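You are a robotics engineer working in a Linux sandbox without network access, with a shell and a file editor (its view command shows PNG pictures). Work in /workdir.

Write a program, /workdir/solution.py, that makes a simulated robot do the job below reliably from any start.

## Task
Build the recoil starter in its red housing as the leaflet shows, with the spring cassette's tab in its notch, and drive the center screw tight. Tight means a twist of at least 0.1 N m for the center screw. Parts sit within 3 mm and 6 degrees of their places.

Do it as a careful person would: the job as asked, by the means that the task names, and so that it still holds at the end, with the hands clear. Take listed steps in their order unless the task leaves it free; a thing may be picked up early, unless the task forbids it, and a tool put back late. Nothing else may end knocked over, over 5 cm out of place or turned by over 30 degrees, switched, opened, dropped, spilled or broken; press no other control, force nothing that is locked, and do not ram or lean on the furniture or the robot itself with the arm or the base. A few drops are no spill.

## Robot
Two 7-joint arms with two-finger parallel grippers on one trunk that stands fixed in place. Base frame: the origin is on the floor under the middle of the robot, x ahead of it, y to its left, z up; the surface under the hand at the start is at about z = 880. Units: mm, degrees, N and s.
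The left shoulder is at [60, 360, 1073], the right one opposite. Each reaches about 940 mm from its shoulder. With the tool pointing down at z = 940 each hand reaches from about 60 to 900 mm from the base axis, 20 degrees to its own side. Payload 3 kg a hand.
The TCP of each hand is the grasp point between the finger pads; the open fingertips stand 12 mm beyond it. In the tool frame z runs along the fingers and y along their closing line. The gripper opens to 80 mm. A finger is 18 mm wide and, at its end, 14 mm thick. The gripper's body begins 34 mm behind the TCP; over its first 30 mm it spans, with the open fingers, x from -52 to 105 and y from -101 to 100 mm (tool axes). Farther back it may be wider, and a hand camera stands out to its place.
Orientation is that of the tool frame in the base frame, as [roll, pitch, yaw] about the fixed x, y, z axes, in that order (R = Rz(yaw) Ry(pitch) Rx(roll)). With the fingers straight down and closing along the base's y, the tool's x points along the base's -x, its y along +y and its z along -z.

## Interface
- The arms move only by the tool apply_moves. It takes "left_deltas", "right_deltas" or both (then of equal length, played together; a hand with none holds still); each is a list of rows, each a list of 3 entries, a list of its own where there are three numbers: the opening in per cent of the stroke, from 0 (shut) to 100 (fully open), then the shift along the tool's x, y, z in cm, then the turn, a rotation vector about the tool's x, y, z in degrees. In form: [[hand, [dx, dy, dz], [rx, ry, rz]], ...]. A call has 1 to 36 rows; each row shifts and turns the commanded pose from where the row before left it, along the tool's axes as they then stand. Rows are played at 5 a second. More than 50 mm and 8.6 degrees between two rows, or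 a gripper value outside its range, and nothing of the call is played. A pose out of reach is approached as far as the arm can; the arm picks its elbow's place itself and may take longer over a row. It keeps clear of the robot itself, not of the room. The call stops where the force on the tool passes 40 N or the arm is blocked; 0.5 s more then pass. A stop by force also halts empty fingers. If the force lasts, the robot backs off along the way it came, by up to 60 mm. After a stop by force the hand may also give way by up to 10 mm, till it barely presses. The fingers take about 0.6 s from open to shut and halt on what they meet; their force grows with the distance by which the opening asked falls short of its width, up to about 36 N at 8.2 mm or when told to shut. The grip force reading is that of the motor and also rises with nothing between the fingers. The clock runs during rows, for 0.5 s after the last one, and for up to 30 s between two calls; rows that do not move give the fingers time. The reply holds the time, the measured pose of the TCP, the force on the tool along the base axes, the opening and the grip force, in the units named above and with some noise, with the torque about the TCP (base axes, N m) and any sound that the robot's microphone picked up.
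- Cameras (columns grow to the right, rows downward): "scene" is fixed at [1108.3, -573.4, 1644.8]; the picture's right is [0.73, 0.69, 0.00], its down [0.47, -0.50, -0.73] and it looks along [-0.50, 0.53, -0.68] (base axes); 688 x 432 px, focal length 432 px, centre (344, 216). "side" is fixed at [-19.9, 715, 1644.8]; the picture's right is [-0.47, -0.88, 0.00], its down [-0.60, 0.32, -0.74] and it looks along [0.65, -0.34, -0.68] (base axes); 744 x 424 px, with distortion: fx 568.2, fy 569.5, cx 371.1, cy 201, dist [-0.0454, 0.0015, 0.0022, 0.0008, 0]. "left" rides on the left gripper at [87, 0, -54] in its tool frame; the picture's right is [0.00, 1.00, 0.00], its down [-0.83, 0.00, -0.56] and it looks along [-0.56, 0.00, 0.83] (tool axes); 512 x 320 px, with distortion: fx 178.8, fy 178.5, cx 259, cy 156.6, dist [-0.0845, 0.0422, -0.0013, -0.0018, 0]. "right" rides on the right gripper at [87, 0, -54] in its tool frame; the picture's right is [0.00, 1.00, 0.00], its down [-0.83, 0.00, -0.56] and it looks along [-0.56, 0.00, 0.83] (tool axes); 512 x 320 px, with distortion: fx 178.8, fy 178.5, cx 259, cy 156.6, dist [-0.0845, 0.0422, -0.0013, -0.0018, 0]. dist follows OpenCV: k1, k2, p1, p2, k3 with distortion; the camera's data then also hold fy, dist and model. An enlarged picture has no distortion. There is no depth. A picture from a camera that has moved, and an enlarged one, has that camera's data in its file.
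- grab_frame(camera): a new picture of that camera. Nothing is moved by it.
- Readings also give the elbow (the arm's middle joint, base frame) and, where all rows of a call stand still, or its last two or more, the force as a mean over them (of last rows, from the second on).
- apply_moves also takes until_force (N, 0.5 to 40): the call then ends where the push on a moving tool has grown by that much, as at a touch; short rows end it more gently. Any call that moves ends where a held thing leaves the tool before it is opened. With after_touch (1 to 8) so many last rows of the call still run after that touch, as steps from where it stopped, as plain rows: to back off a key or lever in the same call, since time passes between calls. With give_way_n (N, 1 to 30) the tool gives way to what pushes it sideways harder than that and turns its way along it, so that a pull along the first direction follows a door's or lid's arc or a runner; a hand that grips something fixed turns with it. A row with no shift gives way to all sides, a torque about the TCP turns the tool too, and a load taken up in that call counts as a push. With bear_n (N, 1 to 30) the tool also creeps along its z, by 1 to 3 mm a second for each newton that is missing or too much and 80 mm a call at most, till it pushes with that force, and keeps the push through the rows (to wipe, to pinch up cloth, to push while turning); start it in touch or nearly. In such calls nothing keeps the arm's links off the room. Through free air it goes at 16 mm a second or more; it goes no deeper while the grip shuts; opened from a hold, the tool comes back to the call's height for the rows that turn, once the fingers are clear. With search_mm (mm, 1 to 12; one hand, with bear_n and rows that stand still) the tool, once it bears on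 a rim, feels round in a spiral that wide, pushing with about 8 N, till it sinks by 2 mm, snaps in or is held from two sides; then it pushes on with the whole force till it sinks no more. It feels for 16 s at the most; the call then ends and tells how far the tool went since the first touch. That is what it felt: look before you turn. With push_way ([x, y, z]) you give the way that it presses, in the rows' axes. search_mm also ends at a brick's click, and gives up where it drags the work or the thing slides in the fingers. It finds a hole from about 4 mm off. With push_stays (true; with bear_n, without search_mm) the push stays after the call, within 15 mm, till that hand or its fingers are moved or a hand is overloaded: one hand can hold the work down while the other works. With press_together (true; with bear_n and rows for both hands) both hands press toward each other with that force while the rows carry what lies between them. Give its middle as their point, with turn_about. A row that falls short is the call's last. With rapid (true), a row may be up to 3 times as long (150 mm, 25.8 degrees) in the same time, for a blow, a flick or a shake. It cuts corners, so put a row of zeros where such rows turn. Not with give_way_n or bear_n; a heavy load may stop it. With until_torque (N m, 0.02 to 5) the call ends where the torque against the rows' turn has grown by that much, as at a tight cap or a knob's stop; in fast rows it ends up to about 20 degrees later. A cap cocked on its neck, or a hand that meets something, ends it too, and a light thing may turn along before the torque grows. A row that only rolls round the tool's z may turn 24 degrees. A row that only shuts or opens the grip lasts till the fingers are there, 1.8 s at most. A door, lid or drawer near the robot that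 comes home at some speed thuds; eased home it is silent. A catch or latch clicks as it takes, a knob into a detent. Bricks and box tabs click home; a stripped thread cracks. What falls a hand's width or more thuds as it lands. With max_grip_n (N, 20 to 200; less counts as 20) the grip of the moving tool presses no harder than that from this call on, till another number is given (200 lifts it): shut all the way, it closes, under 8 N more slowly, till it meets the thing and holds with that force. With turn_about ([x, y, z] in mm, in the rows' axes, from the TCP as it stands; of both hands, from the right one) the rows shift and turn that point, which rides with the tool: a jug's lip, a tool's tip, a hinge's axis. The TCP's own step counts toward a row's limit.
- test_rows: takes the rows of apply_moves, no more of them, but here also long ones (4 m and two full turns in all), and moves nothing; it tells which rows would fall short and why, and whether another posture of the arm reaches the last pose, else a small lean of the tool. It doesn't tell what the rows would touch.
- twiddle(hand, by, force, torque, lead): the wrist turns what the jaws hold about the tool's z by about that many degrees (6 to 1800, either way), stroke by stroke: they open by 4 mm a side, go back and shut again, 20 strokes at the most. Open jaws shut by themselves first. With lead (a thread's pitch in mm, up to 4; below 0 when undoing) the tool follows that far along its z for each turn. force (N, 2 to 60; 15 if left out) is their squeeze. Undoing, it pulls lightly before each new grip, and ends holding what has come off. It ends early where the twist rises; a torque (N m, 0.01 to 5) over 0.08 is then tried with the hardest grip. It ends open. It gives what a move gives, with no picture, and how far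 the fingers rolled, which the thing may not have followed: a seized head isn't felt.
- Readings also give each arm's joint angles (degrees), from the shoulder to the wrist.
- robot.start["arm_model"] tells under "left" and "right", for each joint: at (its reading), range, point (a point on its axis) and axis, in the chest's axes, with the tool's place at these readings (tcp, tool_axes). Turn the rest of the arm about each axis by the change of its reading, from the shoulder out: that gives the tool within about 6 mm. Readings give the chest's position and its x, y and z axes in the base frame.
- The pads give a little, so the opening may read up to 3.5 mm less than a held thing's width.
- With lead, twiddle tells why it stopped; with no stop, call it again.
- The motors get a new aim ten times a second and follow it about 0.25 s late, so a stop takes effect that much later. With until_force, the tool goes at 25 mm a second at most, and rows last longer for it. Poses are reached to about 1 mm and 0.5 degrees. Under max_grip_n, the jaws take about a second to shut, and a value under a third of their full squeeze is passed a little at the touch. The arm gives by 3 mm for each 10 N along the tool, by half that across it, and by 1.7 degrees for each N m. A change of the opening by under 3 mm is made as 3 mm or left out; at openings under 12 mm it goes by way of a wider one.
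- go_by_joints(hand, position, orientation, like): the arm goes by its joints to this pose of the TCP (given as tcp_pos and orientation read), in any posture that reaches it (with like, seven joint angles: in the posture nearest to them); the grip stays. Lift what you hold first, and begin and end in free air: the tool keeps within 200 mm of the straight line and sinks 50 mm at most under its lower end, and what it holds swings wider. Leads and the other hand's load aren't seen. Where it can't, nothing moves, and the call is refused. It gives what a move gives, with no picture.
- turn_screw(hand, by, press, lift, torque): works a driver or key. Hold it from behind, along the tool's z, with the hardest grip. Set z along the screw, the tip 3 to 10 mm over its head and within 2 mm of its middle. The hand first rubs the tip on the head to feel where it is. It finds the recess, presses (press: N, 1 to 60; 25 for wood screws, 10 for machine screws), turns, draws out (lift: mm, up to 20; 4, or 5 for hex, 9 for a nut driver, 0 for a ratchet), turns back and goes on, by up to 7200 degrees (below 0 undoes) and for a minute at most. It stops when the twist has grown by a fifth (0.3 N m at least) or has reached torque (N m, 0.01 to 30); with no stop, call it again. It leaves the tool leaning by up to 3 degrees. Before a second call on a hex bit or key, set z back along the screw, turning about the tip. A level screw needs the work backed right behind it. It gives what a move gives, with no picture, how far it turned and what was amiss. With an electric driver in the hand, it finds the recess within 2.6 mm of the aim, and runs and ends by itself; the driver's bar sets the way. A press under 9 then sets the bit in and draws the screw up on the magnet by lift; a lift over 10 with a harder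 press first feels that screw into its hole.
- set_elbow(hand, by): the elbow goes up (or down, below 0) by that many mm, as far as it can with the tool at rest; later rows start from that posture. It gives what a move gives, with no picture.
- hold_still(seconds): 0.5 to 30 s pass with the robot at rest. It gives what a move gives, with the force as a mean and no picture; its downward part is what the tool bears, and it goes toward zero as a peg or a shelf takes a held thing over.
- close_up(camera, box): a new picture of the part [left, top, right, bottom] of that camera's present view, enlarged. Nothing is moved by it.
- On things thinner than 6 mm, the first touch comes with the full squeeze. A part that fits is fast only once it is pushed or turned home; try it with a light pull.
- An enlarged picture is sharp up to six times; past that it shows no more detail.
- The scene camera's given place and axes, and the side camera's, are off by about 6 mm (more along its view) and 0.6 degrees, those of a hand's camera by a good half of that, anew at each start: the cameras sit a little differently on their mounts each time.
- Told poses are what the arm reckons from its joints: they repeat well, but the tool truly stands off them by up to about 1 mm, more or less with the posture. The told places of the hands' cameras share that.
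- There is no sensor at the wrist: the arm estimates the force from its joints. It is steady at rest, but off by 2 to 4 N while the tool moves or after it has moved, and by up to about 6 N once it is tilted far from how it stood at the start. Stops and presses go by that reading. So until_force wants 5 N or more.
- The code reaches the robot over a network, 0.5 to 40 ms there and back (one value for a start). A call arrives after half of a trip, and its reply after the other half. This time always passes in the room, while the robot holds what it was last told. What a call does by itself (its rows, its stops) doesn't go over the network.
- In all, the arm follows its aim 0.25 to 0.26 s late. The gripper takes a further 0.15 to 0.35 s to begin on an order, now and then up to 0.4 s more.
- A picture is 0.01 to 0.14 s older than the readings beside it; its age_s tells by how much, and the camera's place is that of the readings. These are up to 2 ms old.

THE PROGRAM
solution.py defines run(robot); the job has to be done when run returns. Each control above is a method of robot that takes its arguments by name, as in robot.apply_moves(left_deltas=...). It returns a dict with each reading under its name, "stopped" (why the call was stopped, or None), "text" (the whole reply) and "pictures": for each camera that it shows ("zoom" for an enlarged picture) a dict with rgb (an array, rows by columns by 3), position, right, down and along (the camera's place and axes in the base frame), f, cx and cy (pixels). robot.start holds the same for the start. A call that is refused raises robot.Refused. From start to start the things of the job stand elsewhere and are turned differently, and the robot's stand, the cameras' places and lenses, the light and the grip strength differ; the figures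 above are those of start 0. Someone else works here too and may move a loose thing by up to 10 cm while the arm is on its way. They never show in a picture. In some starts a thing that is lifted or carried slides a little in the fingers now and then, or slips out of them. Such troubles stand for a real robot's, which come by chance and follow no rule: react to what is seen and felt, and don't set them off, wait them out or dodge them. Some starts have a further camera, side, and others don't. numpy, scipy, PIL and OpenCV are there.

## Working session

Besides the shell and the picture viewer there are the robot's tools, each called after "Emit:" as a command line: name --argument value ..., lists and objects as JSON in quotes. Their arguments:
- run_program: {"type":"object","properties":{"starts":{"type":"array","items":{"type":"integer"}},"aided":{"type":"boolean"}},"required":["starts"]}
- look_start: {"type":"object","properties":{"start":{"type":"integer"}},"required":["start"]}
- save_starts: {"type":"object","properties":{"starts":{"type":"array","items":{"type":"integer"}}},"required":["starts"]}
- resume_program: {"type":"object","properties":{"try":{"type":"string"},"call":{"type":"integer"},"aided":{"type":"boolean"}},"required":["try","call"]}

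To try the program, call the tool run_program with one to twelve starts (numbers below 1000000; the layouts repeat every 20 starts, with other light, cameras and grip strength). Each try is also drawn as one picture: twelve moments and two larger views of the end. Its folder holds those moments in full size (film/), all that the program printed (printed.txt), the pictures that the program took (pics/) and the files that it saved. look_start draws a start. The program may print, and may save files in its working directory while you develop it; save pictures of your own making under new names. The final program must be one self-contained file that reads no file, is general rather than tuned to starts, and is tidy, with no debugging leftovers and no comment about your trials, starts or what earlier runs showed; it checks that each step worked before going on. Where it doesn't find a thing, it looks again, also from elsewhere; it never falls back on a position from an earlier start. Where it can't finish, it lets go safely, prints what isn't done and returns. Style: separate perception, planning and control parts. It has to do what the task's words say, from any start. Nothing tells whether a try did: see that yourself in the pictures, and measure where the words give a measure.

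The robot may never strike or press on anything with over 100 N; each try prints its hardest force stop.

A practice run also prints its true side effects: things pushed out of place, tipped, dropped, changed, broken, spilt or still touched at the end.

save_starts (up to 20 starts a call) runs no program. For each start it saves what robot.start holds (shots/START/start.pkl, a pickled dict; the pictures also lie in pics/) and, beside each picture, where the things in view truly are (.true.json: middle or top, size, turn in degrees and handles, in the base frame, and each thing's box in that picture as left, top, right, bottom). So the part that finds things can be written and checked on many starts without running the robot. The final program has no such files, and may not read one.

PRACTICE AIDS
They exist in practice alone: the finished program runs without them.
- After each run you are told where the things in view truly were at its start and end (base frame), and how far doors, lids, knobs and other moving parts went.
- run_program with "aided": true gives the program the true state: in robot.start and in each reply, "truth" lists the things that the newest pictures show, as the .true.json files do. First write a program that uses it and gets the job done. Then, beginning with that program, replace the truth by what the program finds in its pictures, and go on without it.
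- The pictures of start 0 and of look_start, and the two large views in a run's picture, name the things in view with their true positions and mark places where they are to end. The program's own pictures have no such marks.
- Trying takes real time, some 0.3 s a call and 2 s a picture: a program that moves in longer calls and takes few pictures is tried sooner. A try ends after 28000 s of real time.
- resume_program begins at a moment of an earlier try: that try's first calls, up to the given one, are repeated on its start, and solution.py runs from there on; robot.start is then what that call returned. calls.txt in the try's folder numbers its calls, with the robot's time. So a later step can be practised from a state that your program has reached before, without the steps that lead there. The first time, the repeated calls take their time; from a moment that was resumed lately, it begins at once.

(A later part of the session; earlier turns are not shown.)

```bash
cd /workdir; sed -n 430,830p dev/src/e_control.py
```

```text
        """Looks whether the housing is still where it was; if not, the whole board has slid."""
        before = self.bench.housing.pose
        frame = slid_housing(self.overview(origin(before), 190), before)
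        views = self.views(self.crew.nearer(origin(frame)), origin(frame) + 30 * UP, [100])
        found = track(RIM, views, frame, [], (3, 0.5, 0.1, 3))
        if found.support > CERTAIN and sum(difference(found.pose, before)) > 3:
            change = found.pose @ inverse(before)
            self.bench.move_board(change)
            for hold in filter(None, (arm.hold for arm in self.crew.arms.values())):
                hold.source = change @ hold.source

    def measure_fit(self, arm):
        """With an item held over its seat, measures both."""
        item = arm.hold.item
        frame = arm.pose @ arm.hold.frame
        seat = np.r_[item.base.middle[:2], origin(item.goal(frame))[2]]
        views = [arm.view(origin(frame), max(item.part.shape.radius + 8, 22)),
                 arm.view(seat, min(item.base.part.shape.radius + 5, 85))]
        slack = 1.2, 1, 2, 2 * bool(item.part.period)
        found = track(item.part.shape, views, frame, self.bench.besides(item), slack)
        if found.support > FAINT:
            arm.hold.frame = inverse(arm.pose) @ found.pose
        self.refit_base(item, views, arm.pose @ arm.hold.frame)

    def measure_bit(self, arm):
        """With the other hand's camera, measures the held driver's tip against the screw's head."""
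        helper, plate, screw = self.crew.other(arm), self.bench.plate, self.bench.screw
        frame, views = arm.pose @ arm.hold.frame, []
        for tool in self.planner.side_views(helper.side, screw.middle):
            self.crew.travel(helper, tool, alone=False)
            views.append(helper.view(origin(frame) + 8 * UP, 38))
            if not align(views[-1:], PLATE.shape, plate.pose, [(SCREW.standing, screw.pose)]):
                raise Slid(plate)
            align(views[-1:], SCREW.standing, screw.pose, [], 0.3)
        bit = track(DRIVER.shape, views, frame, [], (4, 2, 1.5, 0))
        if bit.support < FAINT:
            raise Setback('the bit does not show over the screw')
        pads = point_in(frame, DRIVING_JAW.point)
        frame = turned(frame, swing(origin(frame) - pads, origin(bit.pose) - pads), pads)
        arm.hold.frame = inverse(arm.pose) @ moved_to(frame, origin(bit.pose))


class Builder:
    """The steps of the job."""

    def __init__(self, robot):
        self.crew = Crew(robot)
        self.bench, self.planner, self.scout = self.crew.bench, self.crew.planner, Scout(self.crew)
        self.shaken = False

    def steps(self):
        """What is to be done, in order: its name and the method that does it."""
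        return [('find the kit', self.find_kit),
                *((f'fit the {item.part.name}', partial(self.assemble, item)) for item in self.bench.steps),
                ('run the screw in', self.run_in),
                ('drive the screw tight', self.tighten),
                ('put the screwdriver back', self.put_driver_back)]

    def persist(self, step):
        patience, mishap = PATIENCE, None
        while patience > 0:
            try:
                if mishap:
                    self.recover(mishap)
                return step()
            except Setback as setback:
                patience, mishap = patience - setback.weight, setback
        raise Unfinished(f'too much went wrong, and now {mishap}')

    def recover(self, mishap):
        """Frees the hands and finds the board again; that comes first if the board may have slid."""
        print(f'Trying again: {mishap}.')
        self.shaken = True
        if not isinstance(mishap, Slid):
            self.let_go()
        if self.bench.housing.pose is not None:
            self.scout.follow_board()
        self.let_go()

    def let_go(self):
        """Puts back whatever a hand still holds or, failing that, lays it down where the hand is."""
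        for arm in self.crew.arms.values():
            with suppress(Setback):
                if arm.hold:
                    self.set_down(arm, arm.hold.source)
            with suppress(Setback):
                if arm.hold:
                    arm.shift((self.bench.table - lowest(arm.hold.item.part.shape, arm.pose @ arm.hold.frame)) * UP,
                              step=3, until_force=6)
                    self.release(arm)

    def withdraw(self):
        self.let_go()
        for arm in self.crew.arms.values():
            with suppress(Setback):
                self.crew.park(arm)

    def find_kit(self):
        self.scout.calibrate()
        self.scout.survey()

    def close_on(self, arm, item, frame, plan, away, others, slack):
        """From a short way off: a last look at the item, then the fingers go round it and shut.

        Returns the item's pose as seen.
        """
        part = item.part
        views = [arm.view(point_in(frame, part.shape.middle), min(part.shape.radius + 10, 100))]
        seen = track(part.at_rest(frame), views, frame, others, slack)
        strayed = difference(seen.pose @ plan.grasp, frame @ plan.grasp)[0] > 6 + part.shape.radius / 25
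        if seen.support < FAINT and views[0].unblocked(placed(frame, part.shape.core), others).mean() < 0.4:
            seen.pose = frame
        elif seen.support < FAINT or strayed:
            item.mirages.append(point_in(frame, part.shape.middle))
            raise Setback(f'the {part.name} is no longer where it was')
        tool = seen.pose @ plan.grasp
        item.refused.append(tool)
        arm.settle(shifted(tool, 14 * away))
        stopped = arm.move(tool, step=2, until_force=8)
        if not stopped or difference(arm.pose, tool)[0] < 3:
            if stopped:
                arm.shift(away)
            arm.grip(0, max_grip_n=part.grip)
            if -plan.shrink < arm.opening - plan.width < 2:
                item.refused, item.mirages = [], []
                return seen.pose
            arm.grip(min(arm.opening, plan.width) + SPARE)
        arm.shift(15 * away, step=4)
        raise Setback(f'the fingers did not get a hold on the {part.name}')

    def take(self, item, plan):
        """Picks the item up as planned; returns the arm."""
        arm = self.crew.arms[plan.side]
        arm.gap, away = plan.width + SPARE, way_out(item.pose @ plan.grasp)
        item.refused.append(item.pose @ plan.grasp)
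        self.crew.travel(arm, shifted(item.pose @ plan.grasp, APPROACH * away))
        item.refused.pop()
        slack = 1.2, 0.7, 0.5, 2 * bool(item.part.period)
        frame = self.close_on(arm, item, item.pose, plan, away, self.bench.besides(item), slack)
        arm.hold = Hold(item, inverse(arm.pose) @ frame, arm.opening, frame)
        item.pose, item.seated, item.doubtful = None, False, False
        item.home = frame if item.home is None else item.home
        arm.shift(16 * UP, step=4)
        return arm

    def pass_on(self, giver, plan):
        """Holds the item out for the other hand, which takes it over; returns that arm."""
        hold, taker, onward = giver.hold, self.crew.other(giver), plan.onward
        shape = hold.item.part.shape
        self.crew.travel(giver, plan.goal @ inverse(hold.frame))
        frame = giver.pose @ hold.frame
        tool, taker.gap = frame @ onward.grasp, onward.width + SPARE
        self.crew.travel(taker, tool @ pose(-STAND_OFF * UP), alone=False)
        try:
            taker.move(tool @ pose(-APPROACH * UP), step=12)
            giver.pause()
            frame = self.close_on(taker, hold.item, frame, onward, -axis(tool), giver.fingers, (1.5, 1.5, 3, 3))
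        except Setback:
            taker.move(tool @ pose(-STAND_OFF * UP), step=12)
            raise
        upright = moved_to(onward.goal, origin(hold.source))
        upright = shifted(upright, (lowest(shape, hold.source) - lowest(shape, upright)) * UP)
        taker.hold = Hold(hold.item, inverse(taker.pose) @ frame, taker.opening, upright)
        giver.release(plan.width + SPARE)
        giver.move(giver.aim @ pose(-20 * UP), step=4)
        giver.move(giver.aim @ pose(-STAND_OFF * UP), step=15)
        return taker

    def release(self, arm):
        """Opens a little and rises off the item."""
        item = arm.hold.item
        item.pose, item.refused = arm.pose @ arm.hold.frame, []
        arm.release(arm.hold.opening + 7)
        arm.shift(15 * UP, step=4)

    def set_down(self, arm, frame):
        tool = frame @ inverse(arm.hold.frame)
        self.crew.travel(arm, shifted(tool, 18 * UP))
        arm.settle(shifted(tool, 14 * UP))
        arm.move(shifted(tool, -4 * UP), step=2, until_force=6)
        self.release(arm)

    def lay_out(self, item):
        """Lays the item back in its old place, or else out in the open; tells whether there was a way to."""
        fits_its_rack = item.part.standing is None or tilt_of(item.pose) < 10
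        homeward = item.home is not None and not item.at_home() and fits_its_rack
        plan = homeward and self.planner.homing(item) or self.planner.removal(item)
        if plan:
            self.set_down(self.take(item, plan), plan.goal)
        return plan is not None

    def push_clear(self, item):
        """Pushes or drags the item toward the open with shut fingers; tells whether there was a way to."""
        plan = self.planner.nudge(item)
        if plan is None:
            return False
        arm, start = self.crew.arms[plan.side], item.pose @ plan.grasp
        arm.gap = plan.width
        item.nudged.append(start)
        self.crew.travel(arm, shifted(start, APPROACH * UP))
        arm.settle(shifted(start, 14 * UP))
        if arm.move(start, step=2, until_force=8):
            arm.shift(-plan.press * UP)
        arm.shift(origin(plan.goal) - origin(item.pose), step=3, until_force=10)
        arm.shift(15 * UP, step=4)
        item.pose, item.whereabouts, item.refused = None, origin(plan.goal), []
        return True

    def get_at(self, item):
        """Finds the item, and pushes it elsewhere where the fingers keep failing on it."""
        self.scout.locate(item)
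        if self.bench.beside_reel(item, item.pose):
            raise Stuck(item, 'has fallen in beside the reel')
        if len(item.refused) > 2 and self.push_clear(item):
            self.get_at(item)
        elif len(item.refused) > 4:
            item.refused = []
            raise Stuck(item, 'gives the fingers no hold')

    def move_aside(self, item):
        if not (self.lay_out(item) or self.push_clear(item)):
            raise Stuck(item, 'cannot be taken as it lies')

    def fetch(self, item, planning):
        """Finds the item and picks it up, after moving it if it lies badly; returns the arm and the plan."""
        for _ in range(4):
            self.get_at(item)
            plan = planning(item)
            if plan:
                return self.take(item, plan), plan
            self.move_aside(item)
        raise Setback(f'the {item.part.name} still lies badly')

    def take_out(self, item):
        """Brings the item out of the housing, if it is in there."""
        for _ in range(4):
            if self.bench.may_be_inside(item):
                self.get_at(item)
            if not self.bench.may_be_inside(item):
                item.buried = False
                return
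            self.move_aside(item)
        raise Setback(f'the {item.part.name} is still in the housing')

    def push_home(self, arm, goal):
        """Pushes the held item down, afresh from where it catches while that helps; returns how proud it stays."""
        heights = [origin(arm.pose @ arm.hold.frame)[2] - origin(goal)[2]]
        for _ in range(3):
            stopped = arm.shift(-(heights[-1] + 3.5) * UP, step=1.5, until_force=8)
            heights.append(origin(arm.pose @ arm.hold.frame)[2] - origin(goal)[2])
            if not stopped or heights[-1] < 2 or heights[-2] - heights[-1] < 4:
                break
        return heights[-1]

    def insert(self, arm, goal):
        """Lines the held item up over its seat and pushes it home."""
        item = arm.hold.item
        self.crew.travel(arm, shifted(goal @ inverse(arm.hold.frame), (item.part.entry + 7) * UP))
        for count, peck in enumerate(PECKS):
            self.scout.measure_fit(arm)
            goal = item.goal(arm.pose @ arm.hold.frame)
            tool = shifted(goal @ inverse(arm.hold.frame), peck)
            arm.settle(shifted(tool, (item.part.entry + 3) * UP), origin(arm.hold.frame))
            proud = self.push_home(arm, goal)
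            if proud < min(0.55 * item.part.entry, 2 + count / 2):
                arm.move(shifted(item.goal(goal, exact=True) @ inverse(arm.hold.frame), max(proud, 0) * UP), step=1)
                return
            arm.move(shifted(tool, (item.part.entry + 7) * UP), step=4)
        raise Setback(f'the {item.part.name} does not go in')

    def fit(self, item):
        """Brings one part to its seat, after clearing what is in its way, and checks that it sits there."""
        for cover in self.bench.above(item):
            self.take_out(cover)
        if not item.untouched:
            self.scout.locate(item)
            if item.sits() and self.scout.confirm(item):
                return
        arm, plan = self.fetch(item, self.planner.delivery)
        if plan.onward:
            arm, plan = self.pass_on(arm, plan), plan.onward
        self.insert(arm, plan.goal)
        self.release(arm)
        if not self.scout.confirm(item):
            raise Setback(f'the {item.part.name} does not sit in its place')

    def dig_out(self):
        """Takes out all that is on the reel, the reel, and then what has fallen in beside it."""
        for item in sorted(self.bench.above(self.bench.cassette), key=lambda item: item.buried):
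            self.take_out(item)

    def assemble(self, last):
        """Fits the parts that do not sit yet, in their order, up to this one."""
        steps = self.bench.steps
        try:
            if self.shaken:
                for item in self.bench.exposed:
                    self.scout.confirm(item)
                self.shaken = any(item.home is not None and not item.seated for item in steps)
            if any(item.buried for item in steps):
                self.dig_out()
            for item in steps[:steps.index(last) + 1]:
                if not item.seated:
                    self.fit(item)
        except Stuck as stuck:
            stuck.item.forget_if_doubtful()
            stuck.item.buried |= self.bench.reel.seated and self.bench.may_be_inside(stuck.item)
            raise

    def run_in(self):
        """Turns the screw down with the fingers."""
        if not self.bench.screw.seated:
            self.assemble(self.bench.screw)
        arm = self.crew.nearer(self.bench.screw.middle)
        for _ in range(8):
            arm.gap = SCREW.jaws[0].width + SPARE
            self.crew.travel(arm, shifted(self.planner.over_screw(arm.side), 14 * UP))
            self.scout.refit_base(self.bench.screw, [arm.view(self.bench.plate.middle, 32)], self.bench.screw.pose)
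            left, tool = self.bench.thread_left, self.planner.over_screw(arm.side)
            arm.settle(shifted(tool, 7 * UP))
            arm.move(tool, step=2, until_force=8)
            hard = arm.twiddle(min(left / PITCH + 0.7, 2.7), PITCH)
            arm.shift(12 * UP, step=4)
            self.bench.screw.pose = shifted(self.bench.screw.pose, -min(left, 2.7 * PITCH) * UP)
            self.bench.screw.seated = self.scout.inspect(self.bench.screw)
            if not self.bench.screw.seated:
                raise Setback('the screw does not show in its hole')
            if self.bench.thread_left < (1.0 if hard else 0.3):
                return
        raise Unfinished('the screw does not run in')

    def tighten(self):
        arm, plan = self.fetch(self.bench.driver, lambda driver: self.planner.driving(driver.pose))
        for _ in range(8):
            self.stand_on_screw(arm, plan.goal)
            if self.stroke(arm):
                self.crew.park(self.crew.other(arm))
                return
        raise Setback('the screw does not get tight')

    def stand_on_screw(self, arm, goal):
        """Sets the held driver upright, with its tip on the middle of the screw's head."""
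        self.crew.travel(arm, shifted(goal @ inverse(arm.hold.frame), 14 * UP), alone=False)
        for _ in range(4):
            self.scout.measure_bit(arm)
            miss = origin(goal) - origin(arm.pose @ arm.hold.frame)
            arm.settle(shifted(goal @ inverse(arm.hold.frame), 5 * UP), origin(arm.hold.frame))
            if length(miss[:2]) < 1.2:
                break
        if not arm.shift(-12 * UP, step=1, until_force=6):
            raise Setback('the bit does not meet the screw')

    def stroke(self, arm):
        """Turns the driver on under a light push and lifts it off; tells whether the screw was tight."""
        tip, down = origin(arm.hold.frame).tolist(), (-UP @ arm.pose[:3, :3]).tolist()

        def turn(angle):
            rows = [arm.row(turn=np.multiply(down, angle / 4))] * 4 + [arm.row()] * 2
            arm.play(rows, turn_about=tip, bear_n=10, push_way=down)
            return arm.torque

        idle = loaded = turn(0)
        for _ in range(round(STROKE / 6)):
            loaded = turn(6)
            if loaded > idle + 2.2 * TIGHT:
                break
        turn(-6)
        arm.rise(15)
        return loaded - arm.torque > TIGHT

    def put_driver_back(self):
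        driver = self.bench.driver
        self.let_go()
        for _ in range(3):
            self.scout.follow_board()
            self.scout.locate(driver)
            if driver.at_home():
                return
            arm, plan = self.fetch(driver, self.planner.homing)
            self.set_down(arm, plan.goal)
        raise Unfinished('the screwdriver does not stay in its place')


def run(robot):
    builder = Builder(robot)
    steps = builder.steps()
    try:
        while steps:
            builder.persist(steps[0][1])
            del steps[0]
        print('The starter is built and its screw is tight.')
    except Exception as reason:
        print(f'Stopped: {reason}. Not done: {", ".join(name for name, _ in steps)}.')
    finally:
        builder.withdraw()
```

```bash
cd /workdir; sed -n 305,415p dev/src/d_plan.py
```

```text
@cache
def jaw_grasps(part, jaw):
    """All grasps by one jaw of a part."""
    closings = heading(np.arange(0, 360, 15)) if jaw.direction is None else np.outer((1, -1), jaw.direction)
    pointing = X if abs(closings[0, 2]) > 0.9 else -UP
    square = pose(np.tile(jaw.point, (len(closings), 1)))
    square[:, :3, :3] = np.stack(np.broadcast_arrays(np.cross(closings, pointing), closings, pointing), -1)
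    lean, offset, depth = np.array([(lean, *spot) for lean in LEANS if abs(lean) <= jaw.lean for spot in PAD_SPOTS]).T
    tools = square[:, None] @ pose(turn=np.outer(lean, Y)) @ pose(np.outer(offset, X) + np.outer(depth - FINGERTIP, UP))
    costs = jaw.cost + ((8 - depth) / 3.5) ** 2 + (offset / 3.5) ** 2
    return Grasps(part, jaw.width, tools, costs, jaw.direction is None)


def firm_grasps(part):
    return [jaw_grasps(part, jaw) for jaw in part.jaws]


def makeshift_grasps(part, frame):
    """Pinches from above on whatever of the part comes between the pads, good enough to move it aside."""
    leans = pose(turn=[lean for lean in lattice(*[range(-45, 46, 15)] * 2, (0,)) if length(lean) < 48])
    turns = inverse(frame) @ (leans[:, None] @ pointing_down(0 * UP, np.arange(0, 360, 15))).reshape(-1, 4, 4)
    turns = moved_to(turns, part.shape.middle)
    body = placed(inverse(turns), part.shape.hull)
    x, y, z = np.moveaxis(body, -1, 0).copy()
    found = []
    for offset, depth in lattice(np.linspace(-1, 1, 11) * (part.shape.radius + 2), (3.5, 5.5, 8, 12, 18, 24)):
        aside = np.abs(x - offset)
        tip = np.min(z, 1, where=aside < 8.7, initial=1e3) + depth
        rim, ends, spots, slips = np.maximum(aside - 8.7, z - tip[:, None]), [], [], []
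        for across in (y, -y):
            ends.append(np.max(across, 1, where=rim < 0, initial=-1e3))
            slips.append(ends[-1] - np.max(across, 1, where=rim < -1.5, initial=-2e3))
            touching = (rim < 0) & (across > ends[-1][:, None] - 0.8)
            spots.append(np.einsum('ij,ijk->ik', touching, body) / (touching.sum(1)[:, None] + 1e-9))
        tools = turns @ pose(np.column_stack([offset + 0 * tip, (ends[0] - ends[1]) / 2, tip - FINGERTIP]))
        costs = (12 + (angle_between(spots[0] - spots[1], Y) / 10) ** 2 + 10 * np.max(slips, 0) ** 2
                 + (offset / 15) ** 2 + 12 / depth)
        found.append((tools, costs, np.ceil((ends[0] + ends[1]) / 3) * 3))
    tools, costs, widths = map(np.concatenate, zip(*found))
    good = (costs < 60) & (widths > 3) & (widths <= FULL_OPENING - SPARE)
    return [Grasps(part, width, tools[None, good & (widths == width)], costs[good & (widths == width)])
            for width in np.unique(widths[good])]


@dataclass
class Choice:
    """What some grasps cost one arm, with the part in one pose; a round part may be spun for them."""
    side: str
    grasps: Grasps
    costs: np.ndarray
    spins: np.ndarray

    @property
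    def possible(self):
        return np.isfinite(self.costs)


@dataclass
class Transfer:
    """How a part gets from where it is to a goal: by which arm, held how, and let go in which pose."""
    side: str
    grasp: np.ndarray
    width: float
    goal: np.ndarray
    cost: float
    onward: object = None  # how the other hand goes on with it from that goal
    shrink: float = 4      # by how much the fingers may shut farther than the width
    press: float = 0       # of a nudge: how far the fingers go on down after a touch


def cheapest(options):
    return min((option for option in options if np.isfinite(option.cost)), key=lambda option: option.cost, default=None)


class Planner:
    def __init__(self, start, bench):
        self.bench = bench
        self.reach = {side: Reach(start, side) for side in ('left', 'right')}

    def nearer_arm(self, point):
        return min(self.reach, key=lambda side: length(point - self.reach[side].shoulder))

    def beyond(self, point, room):
        """By how much the point lies farther to the left, or below 0 to the right, than this from the housing."""
        aside = point[1] - (0 if self.bench.housing.pose is None else origin(self.bench.housing.pose)[1])
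        return aside - np.clip(aside, -room, room)

    def in_reach(self, point):
        return (point[0] > 300 and abs(self.beyond(point, SIDE_ROOM)) < 170
                and any(reach.margin(pointing_down(point)) > -40 for reach in self.reach.values()))

    @property
    def straight_ahead(self):
        return np.mean([reach.shoulder + 0.9 * reach.span * X for reach in self.reach.values()], 0)

    @property
    def open_spot(self):
        """A place on the table, before the board, where both hands have room."""
        return np.array([origin(self.bench.housing.pose)[0] - 225, self.straight_ahead[1], self.bench.table])

    def free_spot(self, item):
        """The place by the open spot where no other thing lies."""
        spots, room = self.open_spot + np.outer((0, 1, -1, 2, -2), 80 * Y), 60
        for other in self.bench.items:
            if other is not item and other.pose is not None:
                room = np.minimum(room, length(spots - other.middle) - other.part.shape.radius)
        return spots[np.argmax(room)]

    def parking(self, side):
        reach = self.reach[side]
```

```bash
cd /workdir; cat dev/src/c_vision.py
```

```text
# ---------------------------------------------------------------------------
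# Perception: pictures in, poses out
# ---------------------------------------------------------------------------

def camera_pose(picture):
    """A picture's told camera pose: x to the right, y down, z along the view."""
    axes = np.column_stack([picture['right'], picture['down'], picture['along']])
    return pose(picture['position'], Rotation.from_matrix(axes).as_rotvec(degrees=True))


class View:
    """An undistorted picture, where it was taken from, and what stood in the way."""

    def __init__(self, picture, camera, white=None, blinds=()):
        self.rgb = picture['rgb'].astype(np.float32)
        self.focal, self.centre = picture['f'], np.array([picture['cx'], picture['cy']])
        self.size = np.array(self.rgb.shape[1::-1])
        self.camera, self.white, self.blinds = camera, white, list(blinds)
        self.tone = cv2.GaussianBlur(np.log(self.rgb + 25), (0, 0), 0.8)
        self.maps = {}

    @property
    def eye(self):
        return origin(self.camera)

    def pixels(self, points):
        local = (points - self.eye) @ self.camera[:3, :3]
        return self.centre + self.focal * local[..., :2] / np.maximum(local[..., 2:], 1)

    def rays(self, pixels):
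        flat = (np.asarray(pixels, float) - self.centre) / self.focal
        return np.concatenate([flat, 1 + 0 * flat[..., :1]], -1) @ self.camera[:3, :3].T

    def on_level(self, pixels, height):
        """The points at this height that the pixels show."""
        rays = self.rays(pixels)
        return self.eye + rays * ((height - self.eye[2]) / np.minimum(rays[..., 2], -0.05))[..., None]

    def scale(self, point):
        """Pixels per mm at a point."""
        return self.focal / max((point - self.eye) @ axis(self.camera), 20)

    def within(self, pixels, border=2):
        return np.all((pixels > border) & (pixels < self.size - border), -1)

    def lookup(self, image, pixels):
        cells = np.clip(pixels, 0, self.size - 1).astype(int)
        return image[cells[..., 1], cells[..., 0]]

    def unblocked(self, points, others=()):
        """Which points neither the fingers nor these other things hide."""
        free = np.ones(len(points), bool)
        for shape, frame in [*self.blinds, *others]:
            back = inverse(frame)
            free &= ~shape.hides(placed(back, points), point_in(back, self.eye))
        return free

    def open_map(self):
        """The pixels that the fingers leave free."""
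        if 'open' not in self.maps:
            image = np.ones(self.rgb.shape[:2], np.uint8)
            for shape, frame in self.blinds:
                for solid in shape.solids:
                    corners = [[*xy, z] for xy in solid.corners for z in (solid.low, solid.high)]
                    cv2.fillConvexPoly(image, cv2.convexHull(self.pixels(placed(frame, corners)).astype(np.int32)), 0)
            self.maps['open'] = cv2.erode(image, np.ones((5, 5), np.uint8)) > 0
        return self.maps['open']

    def edge_map(self, blur):
        """Per pixel, how sure an edge is there, as a vector at twice the angle of its normal."""
        blur = 2 ** round(np.log2(max(blur, 1)))
        if blur not in self.maps:
            tone = cv2.GaussianBlur(self.tone, (0, 0), blur / 2) if blur > 1 else self.tone
            du, dv = (cv2.Sobel(tone, cv2.CV_32F, *order) * (blur + 1) / 8 for order in ((1, 0), (0, 1)))
            double = np.dstack([np.sum(du * du - dv * dv, 2), np.sum(2 * du * dv, 2)])
            strength = np.sqrt(length(double))[..., None]
            sure = unit(double) * strength / (strength + 0.09)
            self.maps[blur] = cv2.GaussianBlur(sure, (0, 0), blur / 3)
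        return self.maps[blur]

    def colour_map(self, colour):
        """Per pixel, whether it may belong to a thing of this colour."""
        if colour not in self.maps:
            red, green, blue = np.moveaxis(np.log((cv2.GaussianBlur(self.rgb, (0, 0), 1) + 8) / self.white), 2, 0)
            self.maps[colour] = (colour(red - green, green - blue, green) * self.open_map()).astype(np.float32)
        return self.maps[colour]

    def patch_map(self, colour, radius):
        """Per pixel, by how much more of the colour lies within this many pixels than round about."""
        shrink = min(1.0, 6 / radius)
        image = cv2.resize(self.colour_map(colour), None, fx=shrink, fy=shrink, interpolation=cv2.INTER_AREA)
        inner, outer = (cv2.GaussianBlur(image, (0, 0), radius * shrink * share) for share in (0.6, 1.6))
        return cv2.resize(inner - outer, self.size, interpolation=cv2.INTER_CUBIC)

    def nearest_edges(self, pixels, normals, reach):
        """Along each normal, the offset to the likeliest edge, and that edge's weight."""
        steps = np.arange(-reach - 1, reach + 1.01, 0.5)
        across = pixels[:, None] + steps[:, None] * normals[:, None] - 0.5
        along = normals[:, None, ::-1] * [1, -1]
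        profile = np.mean([cv2.remap(self.tone, (across + k * along).astype(np.float32), None, cv2.INTER_LINEAR,
                                     borderMode=cv2.BORDER_REPLICATE) for k in (-1.5, 0, 1.5)], 0)
        slope = length(profile[:, 2:] - profile[:, :-2])
        before, here, after = slope[:, :-2], slope[:, 1:-1], slope[:, 2:]
        steps = steps[2:-2]
        merit = np.sqrt(here) * ((here >= after) & (here > before)) * np.exp(-(steps / reach) ** 2)
        best = merit.argmax(1)
        before, here, after = (values[np.arange(len(best)), best] for values in (before, here, after))
        offsets = steps[best] + np.clip((before - after) / np.minimum(before - 2 * here + after, -1e-9), -1, 1) / 4
        return offsets, (merit.max(1) > 0.1) * np.minimum(1, here / 0.06)


def likeness(shape, frames, view, blur, colour=None, stride=1):
    """How well the shape, at each of many poses, lies on a view's edges and colours: 0 to 1."""
    eyes = np.einsum('nij,ni->nj', frames[:, :3, :3], view.eye - origin(frames))
    points, tangents, facing = shape.contours(eyes, stride)
    pixels = view.pixels(placed(frames, points))
    du, dv = np.moveaxis(unit(view.pixels(placed(frames, points + 0.1 * tangents)) - pixels), -1, 0)
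    edge = view.lookup(view.edge_map(blur * view.scale(origin(frames).mean(0))), pixels)
    agreement = np.maximum(edge[..., 0] * (dv * dv - du * du) - edge[..., 1] * 2 * du * dv, -0.1)
    shown = view.within(pixels) & view.lookup(view.open_map(), pixels)
    score = np.sum(facing * np.where(shown, agreement, 0.15), 1) / np.maximum(facing.sum(1), 1)
    if colour:
        pixels = view.pixels(placed(frames, shape.core))
        shown = view.within(pixels) & view.lookup(view.open_map(), pixels)
        score *= 0.2 + 0.8 * np.where(shown, view.lookup(view.colour_map(colour), pixels), 0.6).mean(1)
    return score


def climb(shape, frames, views, spread, colour=None, rounds=6, crowd=400):
    """Random search from these poses for the likest one.

    The spread gives the first steps: shifts along and turns about the base axes.
    Returns the pose and its likeness.
    """
    random = np.random.default_rng(1)
    spread = np.array(spread, float)
    for step in np.geomspace(1, min(0.15, 0.5 / spread[0]), rounds):
        parents = frames[random.integers(len(frames), size=crowd)]
        change = random.normal(size=(crowd, 6)) * spread * step
        middles = point_in(parents, shape.middle)
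        frames = np.vstack([frames, pose(middles + change[:, :3], change[:, 3:]) @ shifted(parents, -middles)])
        blur = max(spread[0] * step * 0.8, 0.35)
        scores = np.mean([likeness(shape, frames, view, blur, colour, 2) for view in views], 0)
        frames = frames[np.argsort(-scores)[:crowd // 20]]
    return frames[0], scores.max()


@dataclass(order=True)
class Fit:
    """A fitted pose, and the share of the expected contours that were found on it."""
    pose: np.ndarray = field(compare=False)
    support: float


def visible_contours(shape, frame, view, others):
    eye = point_in(inverse(frame), view.eye)
    points, tangents, facing = (piece[0] for piece in shape.contours(eye[None]))
    points, tangents = points[facing], tangents[facing] @ frame[:3, :3].T
    world = placed(frame, points)
    keep = view.within(view.pixels(world), 4) & ~shape.hides(points, eye) & view.unblocked(world, others)
    return points[keep], unit(view.pixels(world + 0.1 * tangents) - view.pixels(world))[keep, ::-1] * [1, -1]


def fit(sights, frame, slack, others, reaches, pivot):
    """Draws a pose onto the edges in some views.

    The sights are pairs of shape and view.  The slack is how far the pose may
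    be from the given one, along and about the shape's own axes at the pivot.
    """
    anchor = inverse(frame @ pose(pivot))
    slack = np.maximum(slack, 1e-3)
    misses, weights = np.zeros(0), np.zeros(0)
    for reach in reaches:
        targets = []
        for shape, view in sights:
            points, normals = visible_contours(shape, frame, view, others)
            if len(points):
                pixels = view.pixels(placed(frame, points))
                span = max(2, round(reach * view.scale(point_in(frame, shape.middle))))
                offsets, weight = view.nearest_edges(pixels, normals, span)
                targets.append((view, points, normals, np.sum(pixels * normals, 1) + offsets, weight, span))
        for _ in range(4 if targets else 0):
            slopes, misses, weights, robust = [], [], [], []
            for view, points, normals, target, weight, span in targets:
                world = placed(frame, points)
                pixels = view.pixels(world)
                pull = np.column_stack([normals * view.focal, -np.sum(normals * (pixels - view.centre), 1)])
                pull = pull @ view.camera[:3, :3].T @ frame[:3, :3] / ((world - view.eye) @ axis(view.camera))[:, None]
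                slopes.append(np.hstack([pull, np.radians(np.cross(points - pivot, pull))]))
                misses.append(target - np.sum(pixels * normals, 1))
                weights.append(weight)
                robust.append(weight / (1 + (misses[-1] / max(0.6, span / 4)) ** 2))
            slopes, misses, weights, robust = map(np.concatenate, (slopes, misses, weights, robust))
            away = anchor @ frame @ pose(pivot)
            away = np.r_[origin(away), turn_of(away)]
            trust = robust / 2
            step = np.linalg.solve(slopes.T * trust @ slopes + np.diag(slack ** -2.0),
                                   slopes.T @ (trust * misses) - away / slack ** 2)
            frame = frame @ pose(step[:3] + pivot, step[3:]) @ pose(-np.asarray(pivot))
    return Fit(frame, np.sum(weights * (np.abs(misses) < 1.2)) / max(len(misses), 25))


def calibrate(pictures, openings, told_mount):
    """A hand camera's true pose on the tool and its white, from pictures of the fingers."""
    sights = [(finger_shape(opening), View(picture, told_mount)) for picture, opening in zip(pictures, openings)]
    frames = pose(lattice(*[np.arange(-12, 13)] * 3)) @ FINGER_AXES
    frame = frames[np.argmax(sum(likeness(shape, frames, view, 1, stride=2) for shape, view in sights))]
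    found = fit(sights, frame, [5, 5, 5, 0.35, 0.35, 0.35], [], (1, 0.6, 0.4, 0.3, 0.3),
                point_in(inverse(frame), origin(told_mount)))
    view, backs = sights[-1][1], lattice(np.array([-1, 1]) * (openings[-1] / 2 + 11.8), range(-3, 8), (8.7,))
    white = np.median(view.lookup(view.rgb, view.pixels(placed(found.pose, backs))), 0) + 8
    return FINGER_AXES @ inverse(found.pose) @ told_mount, white, found.support


def patches(part, view, level):
    """The pixels about which the part's colour gathers at the part's size, strongest first."""
    colour, _, radius = part.mark
    size = radius * view.scale(view.on_level(view.size / 2, level))
    mass = view.patch_map(colour, size)
    rows, columns = np.nonzero((mass > 0.05) & (mass >= cv2.dilate(mass, np.ones((int(size * 0.8) * 2 + 1,) * 2))))
    order = np.argsort(-mass[rows, columns])
    return np.column_stack([columns, rows])[order] + 0.5


def postures(part, tidy):
    """The ways the part may lie: the shape that shows, poses with its mark at the origin, and how loose the tilt is.

    A tidy part is level on its first rest.  Else it is on any of them, or leans from there, or has tumbled any way.
    """
    random, centred, ways = np.random.default_rng(2), pose(-np.asarray(part.mark[1])), []
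    for rest in part.rests:
        frame = pose(turn=swing(unit(rest), UP)) @ centred
        alike = part.period == 0 and abs(rest[2]) == 1
        ways.append((part.at_rest(frame), frame[None] if alike else spun(np.arange(0, 360, 5)) @ frame, 0))
        leans = pose(turn=random.normal(size=(300, 3)) * [18, 18, 0])
        ways.append((part.at_rest(frame), leans @ spun(random.uniform(0, 360, 300)) @ frame, 8))
    tumbles = pose(turn=Rotation.from_quat(random.normal(size=(1500, 4))).as_rotvec(degrees=True))
    return ways[:1] if tidy else [*ways, (part.shape, tumbles @ centred, 12)]


def unlikeliness(part, frame, tilt):
    """A thing is taken to lean, and even more to be upside down, only on clear evidence."""
    only_flat = all(abs(rest[2]) == 1 for rest in part.rests)
    return (0.1 if part.shape.radius < 20 else 0.05) * (tilt > 0) + 0.25 * (tilt_of(frame) > (90 if only_flat else 135))


def clashes(part, frame, others):
    """Whether the part in this pose would be inside one of the other things."""
    return np.mean(gaps(placed(frame, part.at_rest(frame).core), others) < 0) > 0.3


def oddness(part, frame, things):
    """Grows where the part in this pose would lie inside the things, or where they would not bear it."""
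    if not things:
        return 0.0
    hull = placed(frame, part.shape.hull)
    bearing = hull[gaps(hull, things) < 5] - placed(frame, part.shape.core).mean(0)
    overhang = -np.max(bearing @ heading(np.arange(0, 360, 30)).T, 0, initial=-30).min()
    without_holes = [thing for thing in things if thing[0] in (BOARD, TABLE)]
    overlap = -min(gaps(placed(frame, part.at_rest(frame).hull), things).min(), gaps(hull, without_holes).min())
    return np.clip((overlap - 2) / 30, 0, 0.25) + np.clip((overhang - 5) / 100, 0, 0.1)


def guess(part, tidy, view, table, others, ground):
    """Poses at which a wide view may show the part, each with its likeness, best first."""
    guesses = []
    stray = max(2.0, part.mark[2] / 5)
    twins = [point_in(frame, part.mark[1]) for shape, frame in others if shape is part.shape]
    for pixel in patches(part, view, table + 10)[:30 if tidy else 12]:
        on_twin = any(length(view.pixels(twin) - pixel) < 0.7 * part.mark[2] * view.scale(twin) for twin in twins)
        if on_twin or tidy and not view.unblocked(view.on_level(pixel[None], table + 10), others):
            continue
        ray = view.on_level(pixel, np.linspace(table + 80, table, 41))
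        beneath = ray[np.argmin(np.r_[view.unblocked(ray, others + ground)[:-1], False]), 2]
        headroom = np.clip(table + 65 - beneath, 1, part.shape.radius)
        lifts = np.arange(-10 * bool(part.standing), headroom, 10) if others else [0]
        found = []
        for shape, frames, tilt in postures(part, tidy):
            heights = beneath - placed(frames, part.shape.hull[::4])[..., 2].min(1)
            frames = np.vstack([shifted(frames, view.on_level(pixel, heights + lift)) for lift in lifts])
            frame, score = climb(shape, frames, [view], [stray, stray, 5, tilt, tilt, 10], part.colour)
            found.append((frame, score - unlikeliness(part, frame, tilt) - 0.15 * clashes(part, frame, others)))
        guesses.append(max(found, key=lambda pair: pair[1]))
    return sorted(guesses, key=lambda pair: -pair[1])


def refine(shape, views, frame, others, slack):
    """Fits a shape that is near this pose; the slack is for shift, height, tilt and spin."""
    shift, height, tilt, spin = slack
    return fit([(shape, view) for view in views], frame, [shift, shift, height, tilt, tilt, spin], others,
               (1.5, 1.0, 0.6, 0.4), shape.middle)


def track(shape, views, frame, others, slack):
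    """Follows a shape that is expected at this pose but may have moved by a few times the slack.

    A farther pose, and then a spun one, must each be clearly better to be believed.
    """
    shift, height, tilt, spin = slack
    far, _ = climb(shape, frame[None], views, np.array([shift, shift, height, tilt, tilt, spin]) * 1.5)
    straight = moved_to(turned(frame, swing(axis(frame), axis(far)), origin(frame)), origin(far))
    best = refine(shape, views, frame, others, slack)
    for start in (straight, far) if spin else (straight,):
        found = refine(shape, views, start, others, slack)
        best = found if found.support > best.support + 0.04 else best
    return best


def align(views, shape, frame, others, slack=1.5):
    """Moves the cameras of views from one place, so that they show the shape at just this pose.

    Tells whether the shape showed.
    """
    found = track(shape, views, frame, others, (slack, slack, 0.3, 0.5))
    for view in views if found.support > 0.4 else ():
        view.camera = frame @ inverse(found.pose) @ view.camera
    return found.support > 0.4


def respun(part, views, found, others):
    """Checks a fit's spin, which only small features may show, against all others."""
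    if not part.period:
        return found
    shape, pivot = part.at_rest(found.pose), np.asarray(part.mark[1], float)
    frames = found.pose @ pose(pivot) @ spun(np.arange(9, part.period - 8, 1.5)) @ pose(-pivot)
    start = frames[np.argmax(sum(likeness(shape, frames, view, 0.8) for view in views))]
    start, _ = climb(shape, start[None], views, [1.5, 1.5, 1.5, 0, 0, 3], rounds=4, crowd=200)
    other = refine(shape, views, start, others, (2, 2, 0.5, 4))
    gain = np.mean([np.diff(likeness(shape, np.stack([found.pose, other.pose]), view, 0.8)) for view in views])
    return other if other.support + gain > found.support + 0.03 else found


def unspun(part, frame):
    """Of a round part's equivalent poses, the one with its x uppermost, or ahead when it is upright."""
    if part.period:
        return frame
    return frame @ spun(azimuth((UP if 20 < tilt_of(frame) < 160 else X) @ frame[:3, :3]))


def awry(part, frame):
    """By how many degrees the part is off all ways in which it rests on a level top."""
    return min(angle_between(UP @ unspun(part, frame)[:3, :3], rest) for rest in part.rests)


def triangulated(part, views, mark):
    """The point near the mark at which the part's colour gathers in all views."""
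    colour, _, radius = part.mark
    points = mark + lattice(*[np.arange(-20, 21, 2.5)] * 3)
    masses = [view.lookup(view.patch_map(colour, radius * view.scale(mark)), view.pixels(points)) for view in views]
    return points[np.argmax(np.sum(masses, 0))]


def likeliest(part, tidy, views, frame, others, ground):
    """The best fit of a part, in any posture, near this pose; and its merit."""
    mark = point_in(frame, part.mark[1])
    marks = [*(mark + unit(mark - views[0].eye) * np.linspace(-20, 20, 7)[:, None]), triangulated(part, views, mark)]
    stray = max(2.5, part.mark[2] / 8)
    results = []
    for shape, frames, tilt in postures(part, tidy) + [(part.shape, shifted(frame, -mark)[None], 12)] * (not tidy):
        frames = np.vstack([shifted(frames, point) for point in marks])
        start, score = climb(shape, frames, views, [stray, stray, stray, tilt, tilt, 10], part.colour, 7, 600)
        spin = 5 * (part.period > 0 or tilt_of(start) > 10)
        found = refine(part.at_rest(start), views, start, others, (3, 3, tilt + 0.2, spin))
        drawback = unlikeliness(part, start, tilt) + 2 * oddness(part, found.pose, others + ground)
        results.append((found, found.support + score - drawback))
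    return max(results, key=lambda result: result[1])


def identify(part, tidy, views, frame, others, ground):
    """The pose of a part that lies about there, from enlarged views.

    Half of its support is the likeness, and a part in an odd pose gets less.  The
    arm's own error differs a little from view to view, so each view is judged by itself.
    """
    results = [likeliest(part, tidy, views, frame, others, ground)]
    while len(results) < 3 and results[-1][0].support < 0.7:
        results.append(likeliest(part, tidy, views, results[-1][0].pose, others, ground))
    frame = respun(part, views, max(results, key=lambda result: result[1])[0], others).pose
    shape, marks = part.at_rest(frame), []
    for view in views:
        found = track(shape, [view], frame, others, (1, 1, 0.5, 0.5))
        marks += [found.support, *likeness(shape, found.pose[None], view, 0.35, part.colour)]
    drawback = min(awry(part, frame), 20) / 250 + oddness(part, frame, others + ground)
    return Fit(unspun(part, frame), np.mean(marks) - drawback)


def slid_housing(view, frame):
    """About where a wide view shows the housing that may have slid from this pose."""
    return climb(RIM, pose(lattice(*[np.arange(-120, 121, 6)] * 2, (0,))) @ frame, [view], (5, 5, 0, 0, 0, 6), red)[0]


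def oriented_housing(views, frame):
    """Of the housing's three like-looking poses, the one with its black pull handle in place."""
    frames = frame @ spun([0, 120, 240])
    dark = sum(view.lookup(view.colour_map(black), view.pixels(placed(frames, PULL_HANDLE))).mean(1) for view in views)
    return frames[np.argmax(dark)]
```

```bash
cd /workdir; cat dev/runbench.py; sed -n 150,292p dev/src/b_models.py
```

```text
import sys
TAG,FILT=sys.argv[1],sys.argv[2]; PATCH=sys.argv[3:] 
_main=__name__; __name__='x'
exec(open('/workdir/dev/lib.py').read())
for p in PATCH: exec(open(p).read())
import time, multiprocessing as mp
C=pickle.load(open('dev/bench.pkl','rb'))
def mk(e): return View(dict(rgb=cv2.imdecode(e['jpg'],1),f=e['f'],cx=e['centre'][0],cy=e['centre'][1]),e['camera'],e['white'],[(finger_shape(e['opening']),e['tool']@FINGER_AXES)])
def unpack(c):
    G=[(s,levelled(c['housing'])) for s in (BOARD,RACKS,TABLE)] if c['housing'] is not None else []
    return PARTS[c['name']],[mk(e) for e in c['views']],c['frame'],[(SHAPES[n],T) for n,T in c['others']],G
def right(c,T):
    P=PARTS[c['name']]; t=c['truth']
    if t is None: return False
    tilt=tilt_of(T)
    if P is DRIVER: return length(point_in(T,P.shape.middle)-t[0])<8
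    return length(point_in(T,P.shape.middle)-t[0])<(4.5 if P.shape.radius<30 else 7) and abs(tilt-t[2])<12
def one(i):
    c=C[i]; P,V,F,O,G=unpack(c); t0=time.process_time(); r=identify(P,False,V,F,O,G)
    return i,r.pose,float(r.support),bool(right(c,r.pose)),time.process_time()-t0
def sel(i,c):
    name=c['name']; t=c['truth']; odd=t is not None and t[2]>=4; neg=t is None; run=c['run']
    return eval(FILT)
if _main=='__main__' and TAG!='-':
    idx=[i for i,c in enumerate(C) if sel(i,c)]
    sys.modules['x']=sys.modules['__main__']
    with mp.get_context('fork').Pool(2) as pool: res=pool.map(one,idx,1)
    pickle.dump(res,open(f'/tmp/bench_{TAG}.pkl','wb'))
    import collections; T=collections.defaultdict(collections.Counter)
    for i,p,s,ok,dt in res:
        c=C[i]; k=(c['name'],'neg' if c['truth'] is None else 'odd' if c['truth'][2]>=4 else 'flat')
        T[k]['n']+=1; T[k][('right' if ok else 'wrong')+('>.56' if s>.56 else '>.42' if s>.42 else '<')]+=1
    for k in sorted(T): print(k,dict(sorted(T[k].items())))
    print('time',np.mean([r[4] for r in res]))
BOARD_THICKNESS = 9.0
# In the housing's frame: the board that it is pegged to, the rack and the screwdriver's rails on that, and the table.
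BOARD = Shape([box((-112, 112), (-345, 345), (-BOARD_THICKNESS, 0))])
RACKS = Shape([box((-18.5, 18.5), (-270.5, -129.5), (0, 13)),
               box((-94, -91), (-204, -133), (0, 4.5)), box((-57, -54), (-204, -133), (0, 4.5))])
TABLE = Shape([box((-700, 700), (-1200, 1200), (-60, -BOARD_THICKNESS))])
# A hand also keeps from under the housing's ears, and from beyond the board's ends, where tall things may stand.
KEEP_OUT = Shape([*(Round(10, 0, 34, centre=centre) for centre in EARS.values()),
                  *(box((-200, 200), span, (20, 400)) for span in ((405, 600), (-600, -405)))])
# What is pushed about on the reel must not get over the gap round it.
REEL_GAP = Shape([Round(72, 5, 60, 56)])


# Colours are judged against the fingers' white, by the logarithms of red over
# green, of green over blue and of green itself.

def red(redness, yellowness, lightness):
    return redness > 0.45


def green(redness, yellowness, lightness):
    return (redness < -0.15) & (yellowness > 0.12)


def yellow(redness, yellowness, lightness):
    return (yellowness > 0.27 + 1.05 * redness) & (redness > -0.06) & (redness < 0.5)


def deep_yellow(redness, yellowness, lightness):
    """Counts more, the deeper it is than the wood in a glare."""
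    return yellow(redness, yellowness, lightness) * np.clip((yellowness - 1.05 * redness - 0.2) / 0.4, 0, 1)


def grey(redness, yellowness, lightness):
    return (np.abs(redness) < 0.13) & (np.abs(yellowness) < 0.16)


def silver(redness, yellowness, lightness):
    return grey(redness, yellowness, lightness) & (lightness > -0.6)


def cool_grey(redness, yellowness, lightness):
    """Counts more, the cooler it is than the wood in a glare."""
    return grey(redness, yellowness, lightness) * (lightness > -1) * np.exp(-10 * np.maximum(redness + yellowness, 0))


def ivory(redness, yellowness, lightness):
    return (redness > -0.03) & (redness < 0.16) & (yellowness > -0.02) & (yellowness < 0.22) & (lightness > -0.75)


def bright_ivory(redness, yellowness, lightness):
    """Counts more, the lighter it is than black plastic in a glare."""
    return ivory(redness, yellowness, lightness) * np.exp(4 * np.minimum(lightness, 0))


def steel(redness, yellowness, lightness):
    return (np.abs(redness) < 0.16) & (yellowness < 0.16)


def black(redness, yellowness, lightness):
    """Counts less where it glares."""
    return steel(redness, yellowness, lightness) * np.clip(-lightness / 0.5, 0, 1)


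def bright_steel(redness, yellowness, lightness):
    """Counts more, the lighter and bluer it is than black plastic."""
    return steel(redness, yellowness, lightness) * np.exp(np.minimum(lightness - 3 * yellowness, 0))


def handle_colours(*tones):
    return green(*tones) | grey(*tones)


@dataclass(eq=False)
class Jaw:
    """A way to pinch a part."""
    point: tuple        # between the pads
    direction: tuple    # of closing; None is any across the part's axis
    width: float
    lean: float = 180   # how far the tool may lean from that axis
    cost: float = 0     # if it holds less well than another


@dataclass(eq=False)
class Part:
    """A kind of thing, and what the program knows about it."""
    name: str
    shape: Shape
    colour: object
    period: float        # it is the same after this turn about z; 0 if it is round
    rests: list          # its own directions that may point up when it lies about
    jaws: list = ()
    entry: float = 0     # how far it slides in its fit until it is seated
    standing: Shape = None  # what shows of it when it stands upright, if that needs a hole
    mark: tuple = None   # colour, middle and radius of the patch by which it is spotted from afar

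    def __post_init__(self):
        self.mark = self.mark or (self.colour, self.shape.middle, self.shape.radius)

    @property
    def grip(self):
        """A small part would shoot out of a hard grip if it slipped."""
        return GENTLE_GRIP if self.shape.radius < 30 else FULL_GRIP

    @property
    def bare_rests(self):
        """The rests that need no hole."""
        return self.rests[1:] if self.standing else self.rests

    def at_rest(self, frame):
        """What shows of the part when it rests in this pose."""
        return self.standing if self.standing and tilt_of(frame) < 10 else self.shape


HOUSING = Part('housing', housing_shape(), red, period=360, rests=[UP], mark=(red, (0, 0, 20), 75))
CASSETTE = Part('spring cassette', cassette_shape(), steel, period=360, rests=[UP, -UP], entry=47,
                jaws=[Jaw((0, 0, 8), None, 56), Jaw((0, 0, 1.5), None, 56, cost=4)],
                mark=(bright_steel, (0, 0, 8), 25))
REEL = Part('rope reel', reel_shape(), black, period=180, rests=[UP], entry=37,
            jaws=[Jaw((0, 0, 20.5), None, 57.8)])
COLLAR = Part('friction collar', collar_shape(), ivory, period=0, rests=[UP, X], entry=14,
              jaws=[Jaw((0, 0, 8), None, 22.9), Jaw((10, 0, 4.8), UP, 9.6)],
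              mark=(bright_ivory, (0, 0, 4.7), 12))
PAWL = Part('pawl', pawl_shape(with_pin=True), yellow, period=360, rests=[UP, Y, -Y, -UP], entry=8,
            jaws=[Jaw((10.2, -2.1, 7), heading(-10), 30, lean=30), Jaw((14, 0, 4.5), UP, 9.1),
                  Jaw((0, 0, -4.5), None, 7), Jaw((14, 0, 8), Y, 8.6, cost=8)],
            standing=pawl_shape(with_pin=False), mark=(deep_yellow, (9, 0, 4), 10))
PLATE = Part('friction plate', plate_shape(), yellow, period=0, rests=[UP, -UP], entry=4,
             jaws=[Jaw((0, 0, 9), None, 25.8), Jaw((0, 0, 1), None, 53.8, cost=4)],
             mark=(deep_yellow, (0, 0, 5), 27))
SCREW = Part('center screw', screw_shape(with_shank=True), silver, period=0, rests=[UP, X + 0.17 * UP, -UP], entry=8,
             jaws=[Jaw((0, 0, 16), None, 10.8), Jaw((0, 0, 4), None, 6)],
             standing=screw_shape(with_shank=False), mark=(cool_grey, (0, 0, 15), 6))
DRIVER = Part('screwdriver', driver_shape(), handle_colours, period=0, rests=[X + 0.05 * UP],
              jaws=[Jaw((0, 0, 168), None, 32.5)],
              mark=(green, (0, 0, 113), 12))

DRIVING_JAW = Jaw((0, 0, 168), None, 32.5, lean=50)

FLANGE_TOP = 28.3  # of the seated reel, over the board
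PLATE_TOP = 10.9
HEAD_UNDERSIDE, HEAD_TOP = 13.7, 17.8  # from the screw's tip
PITCH = 1.0
```

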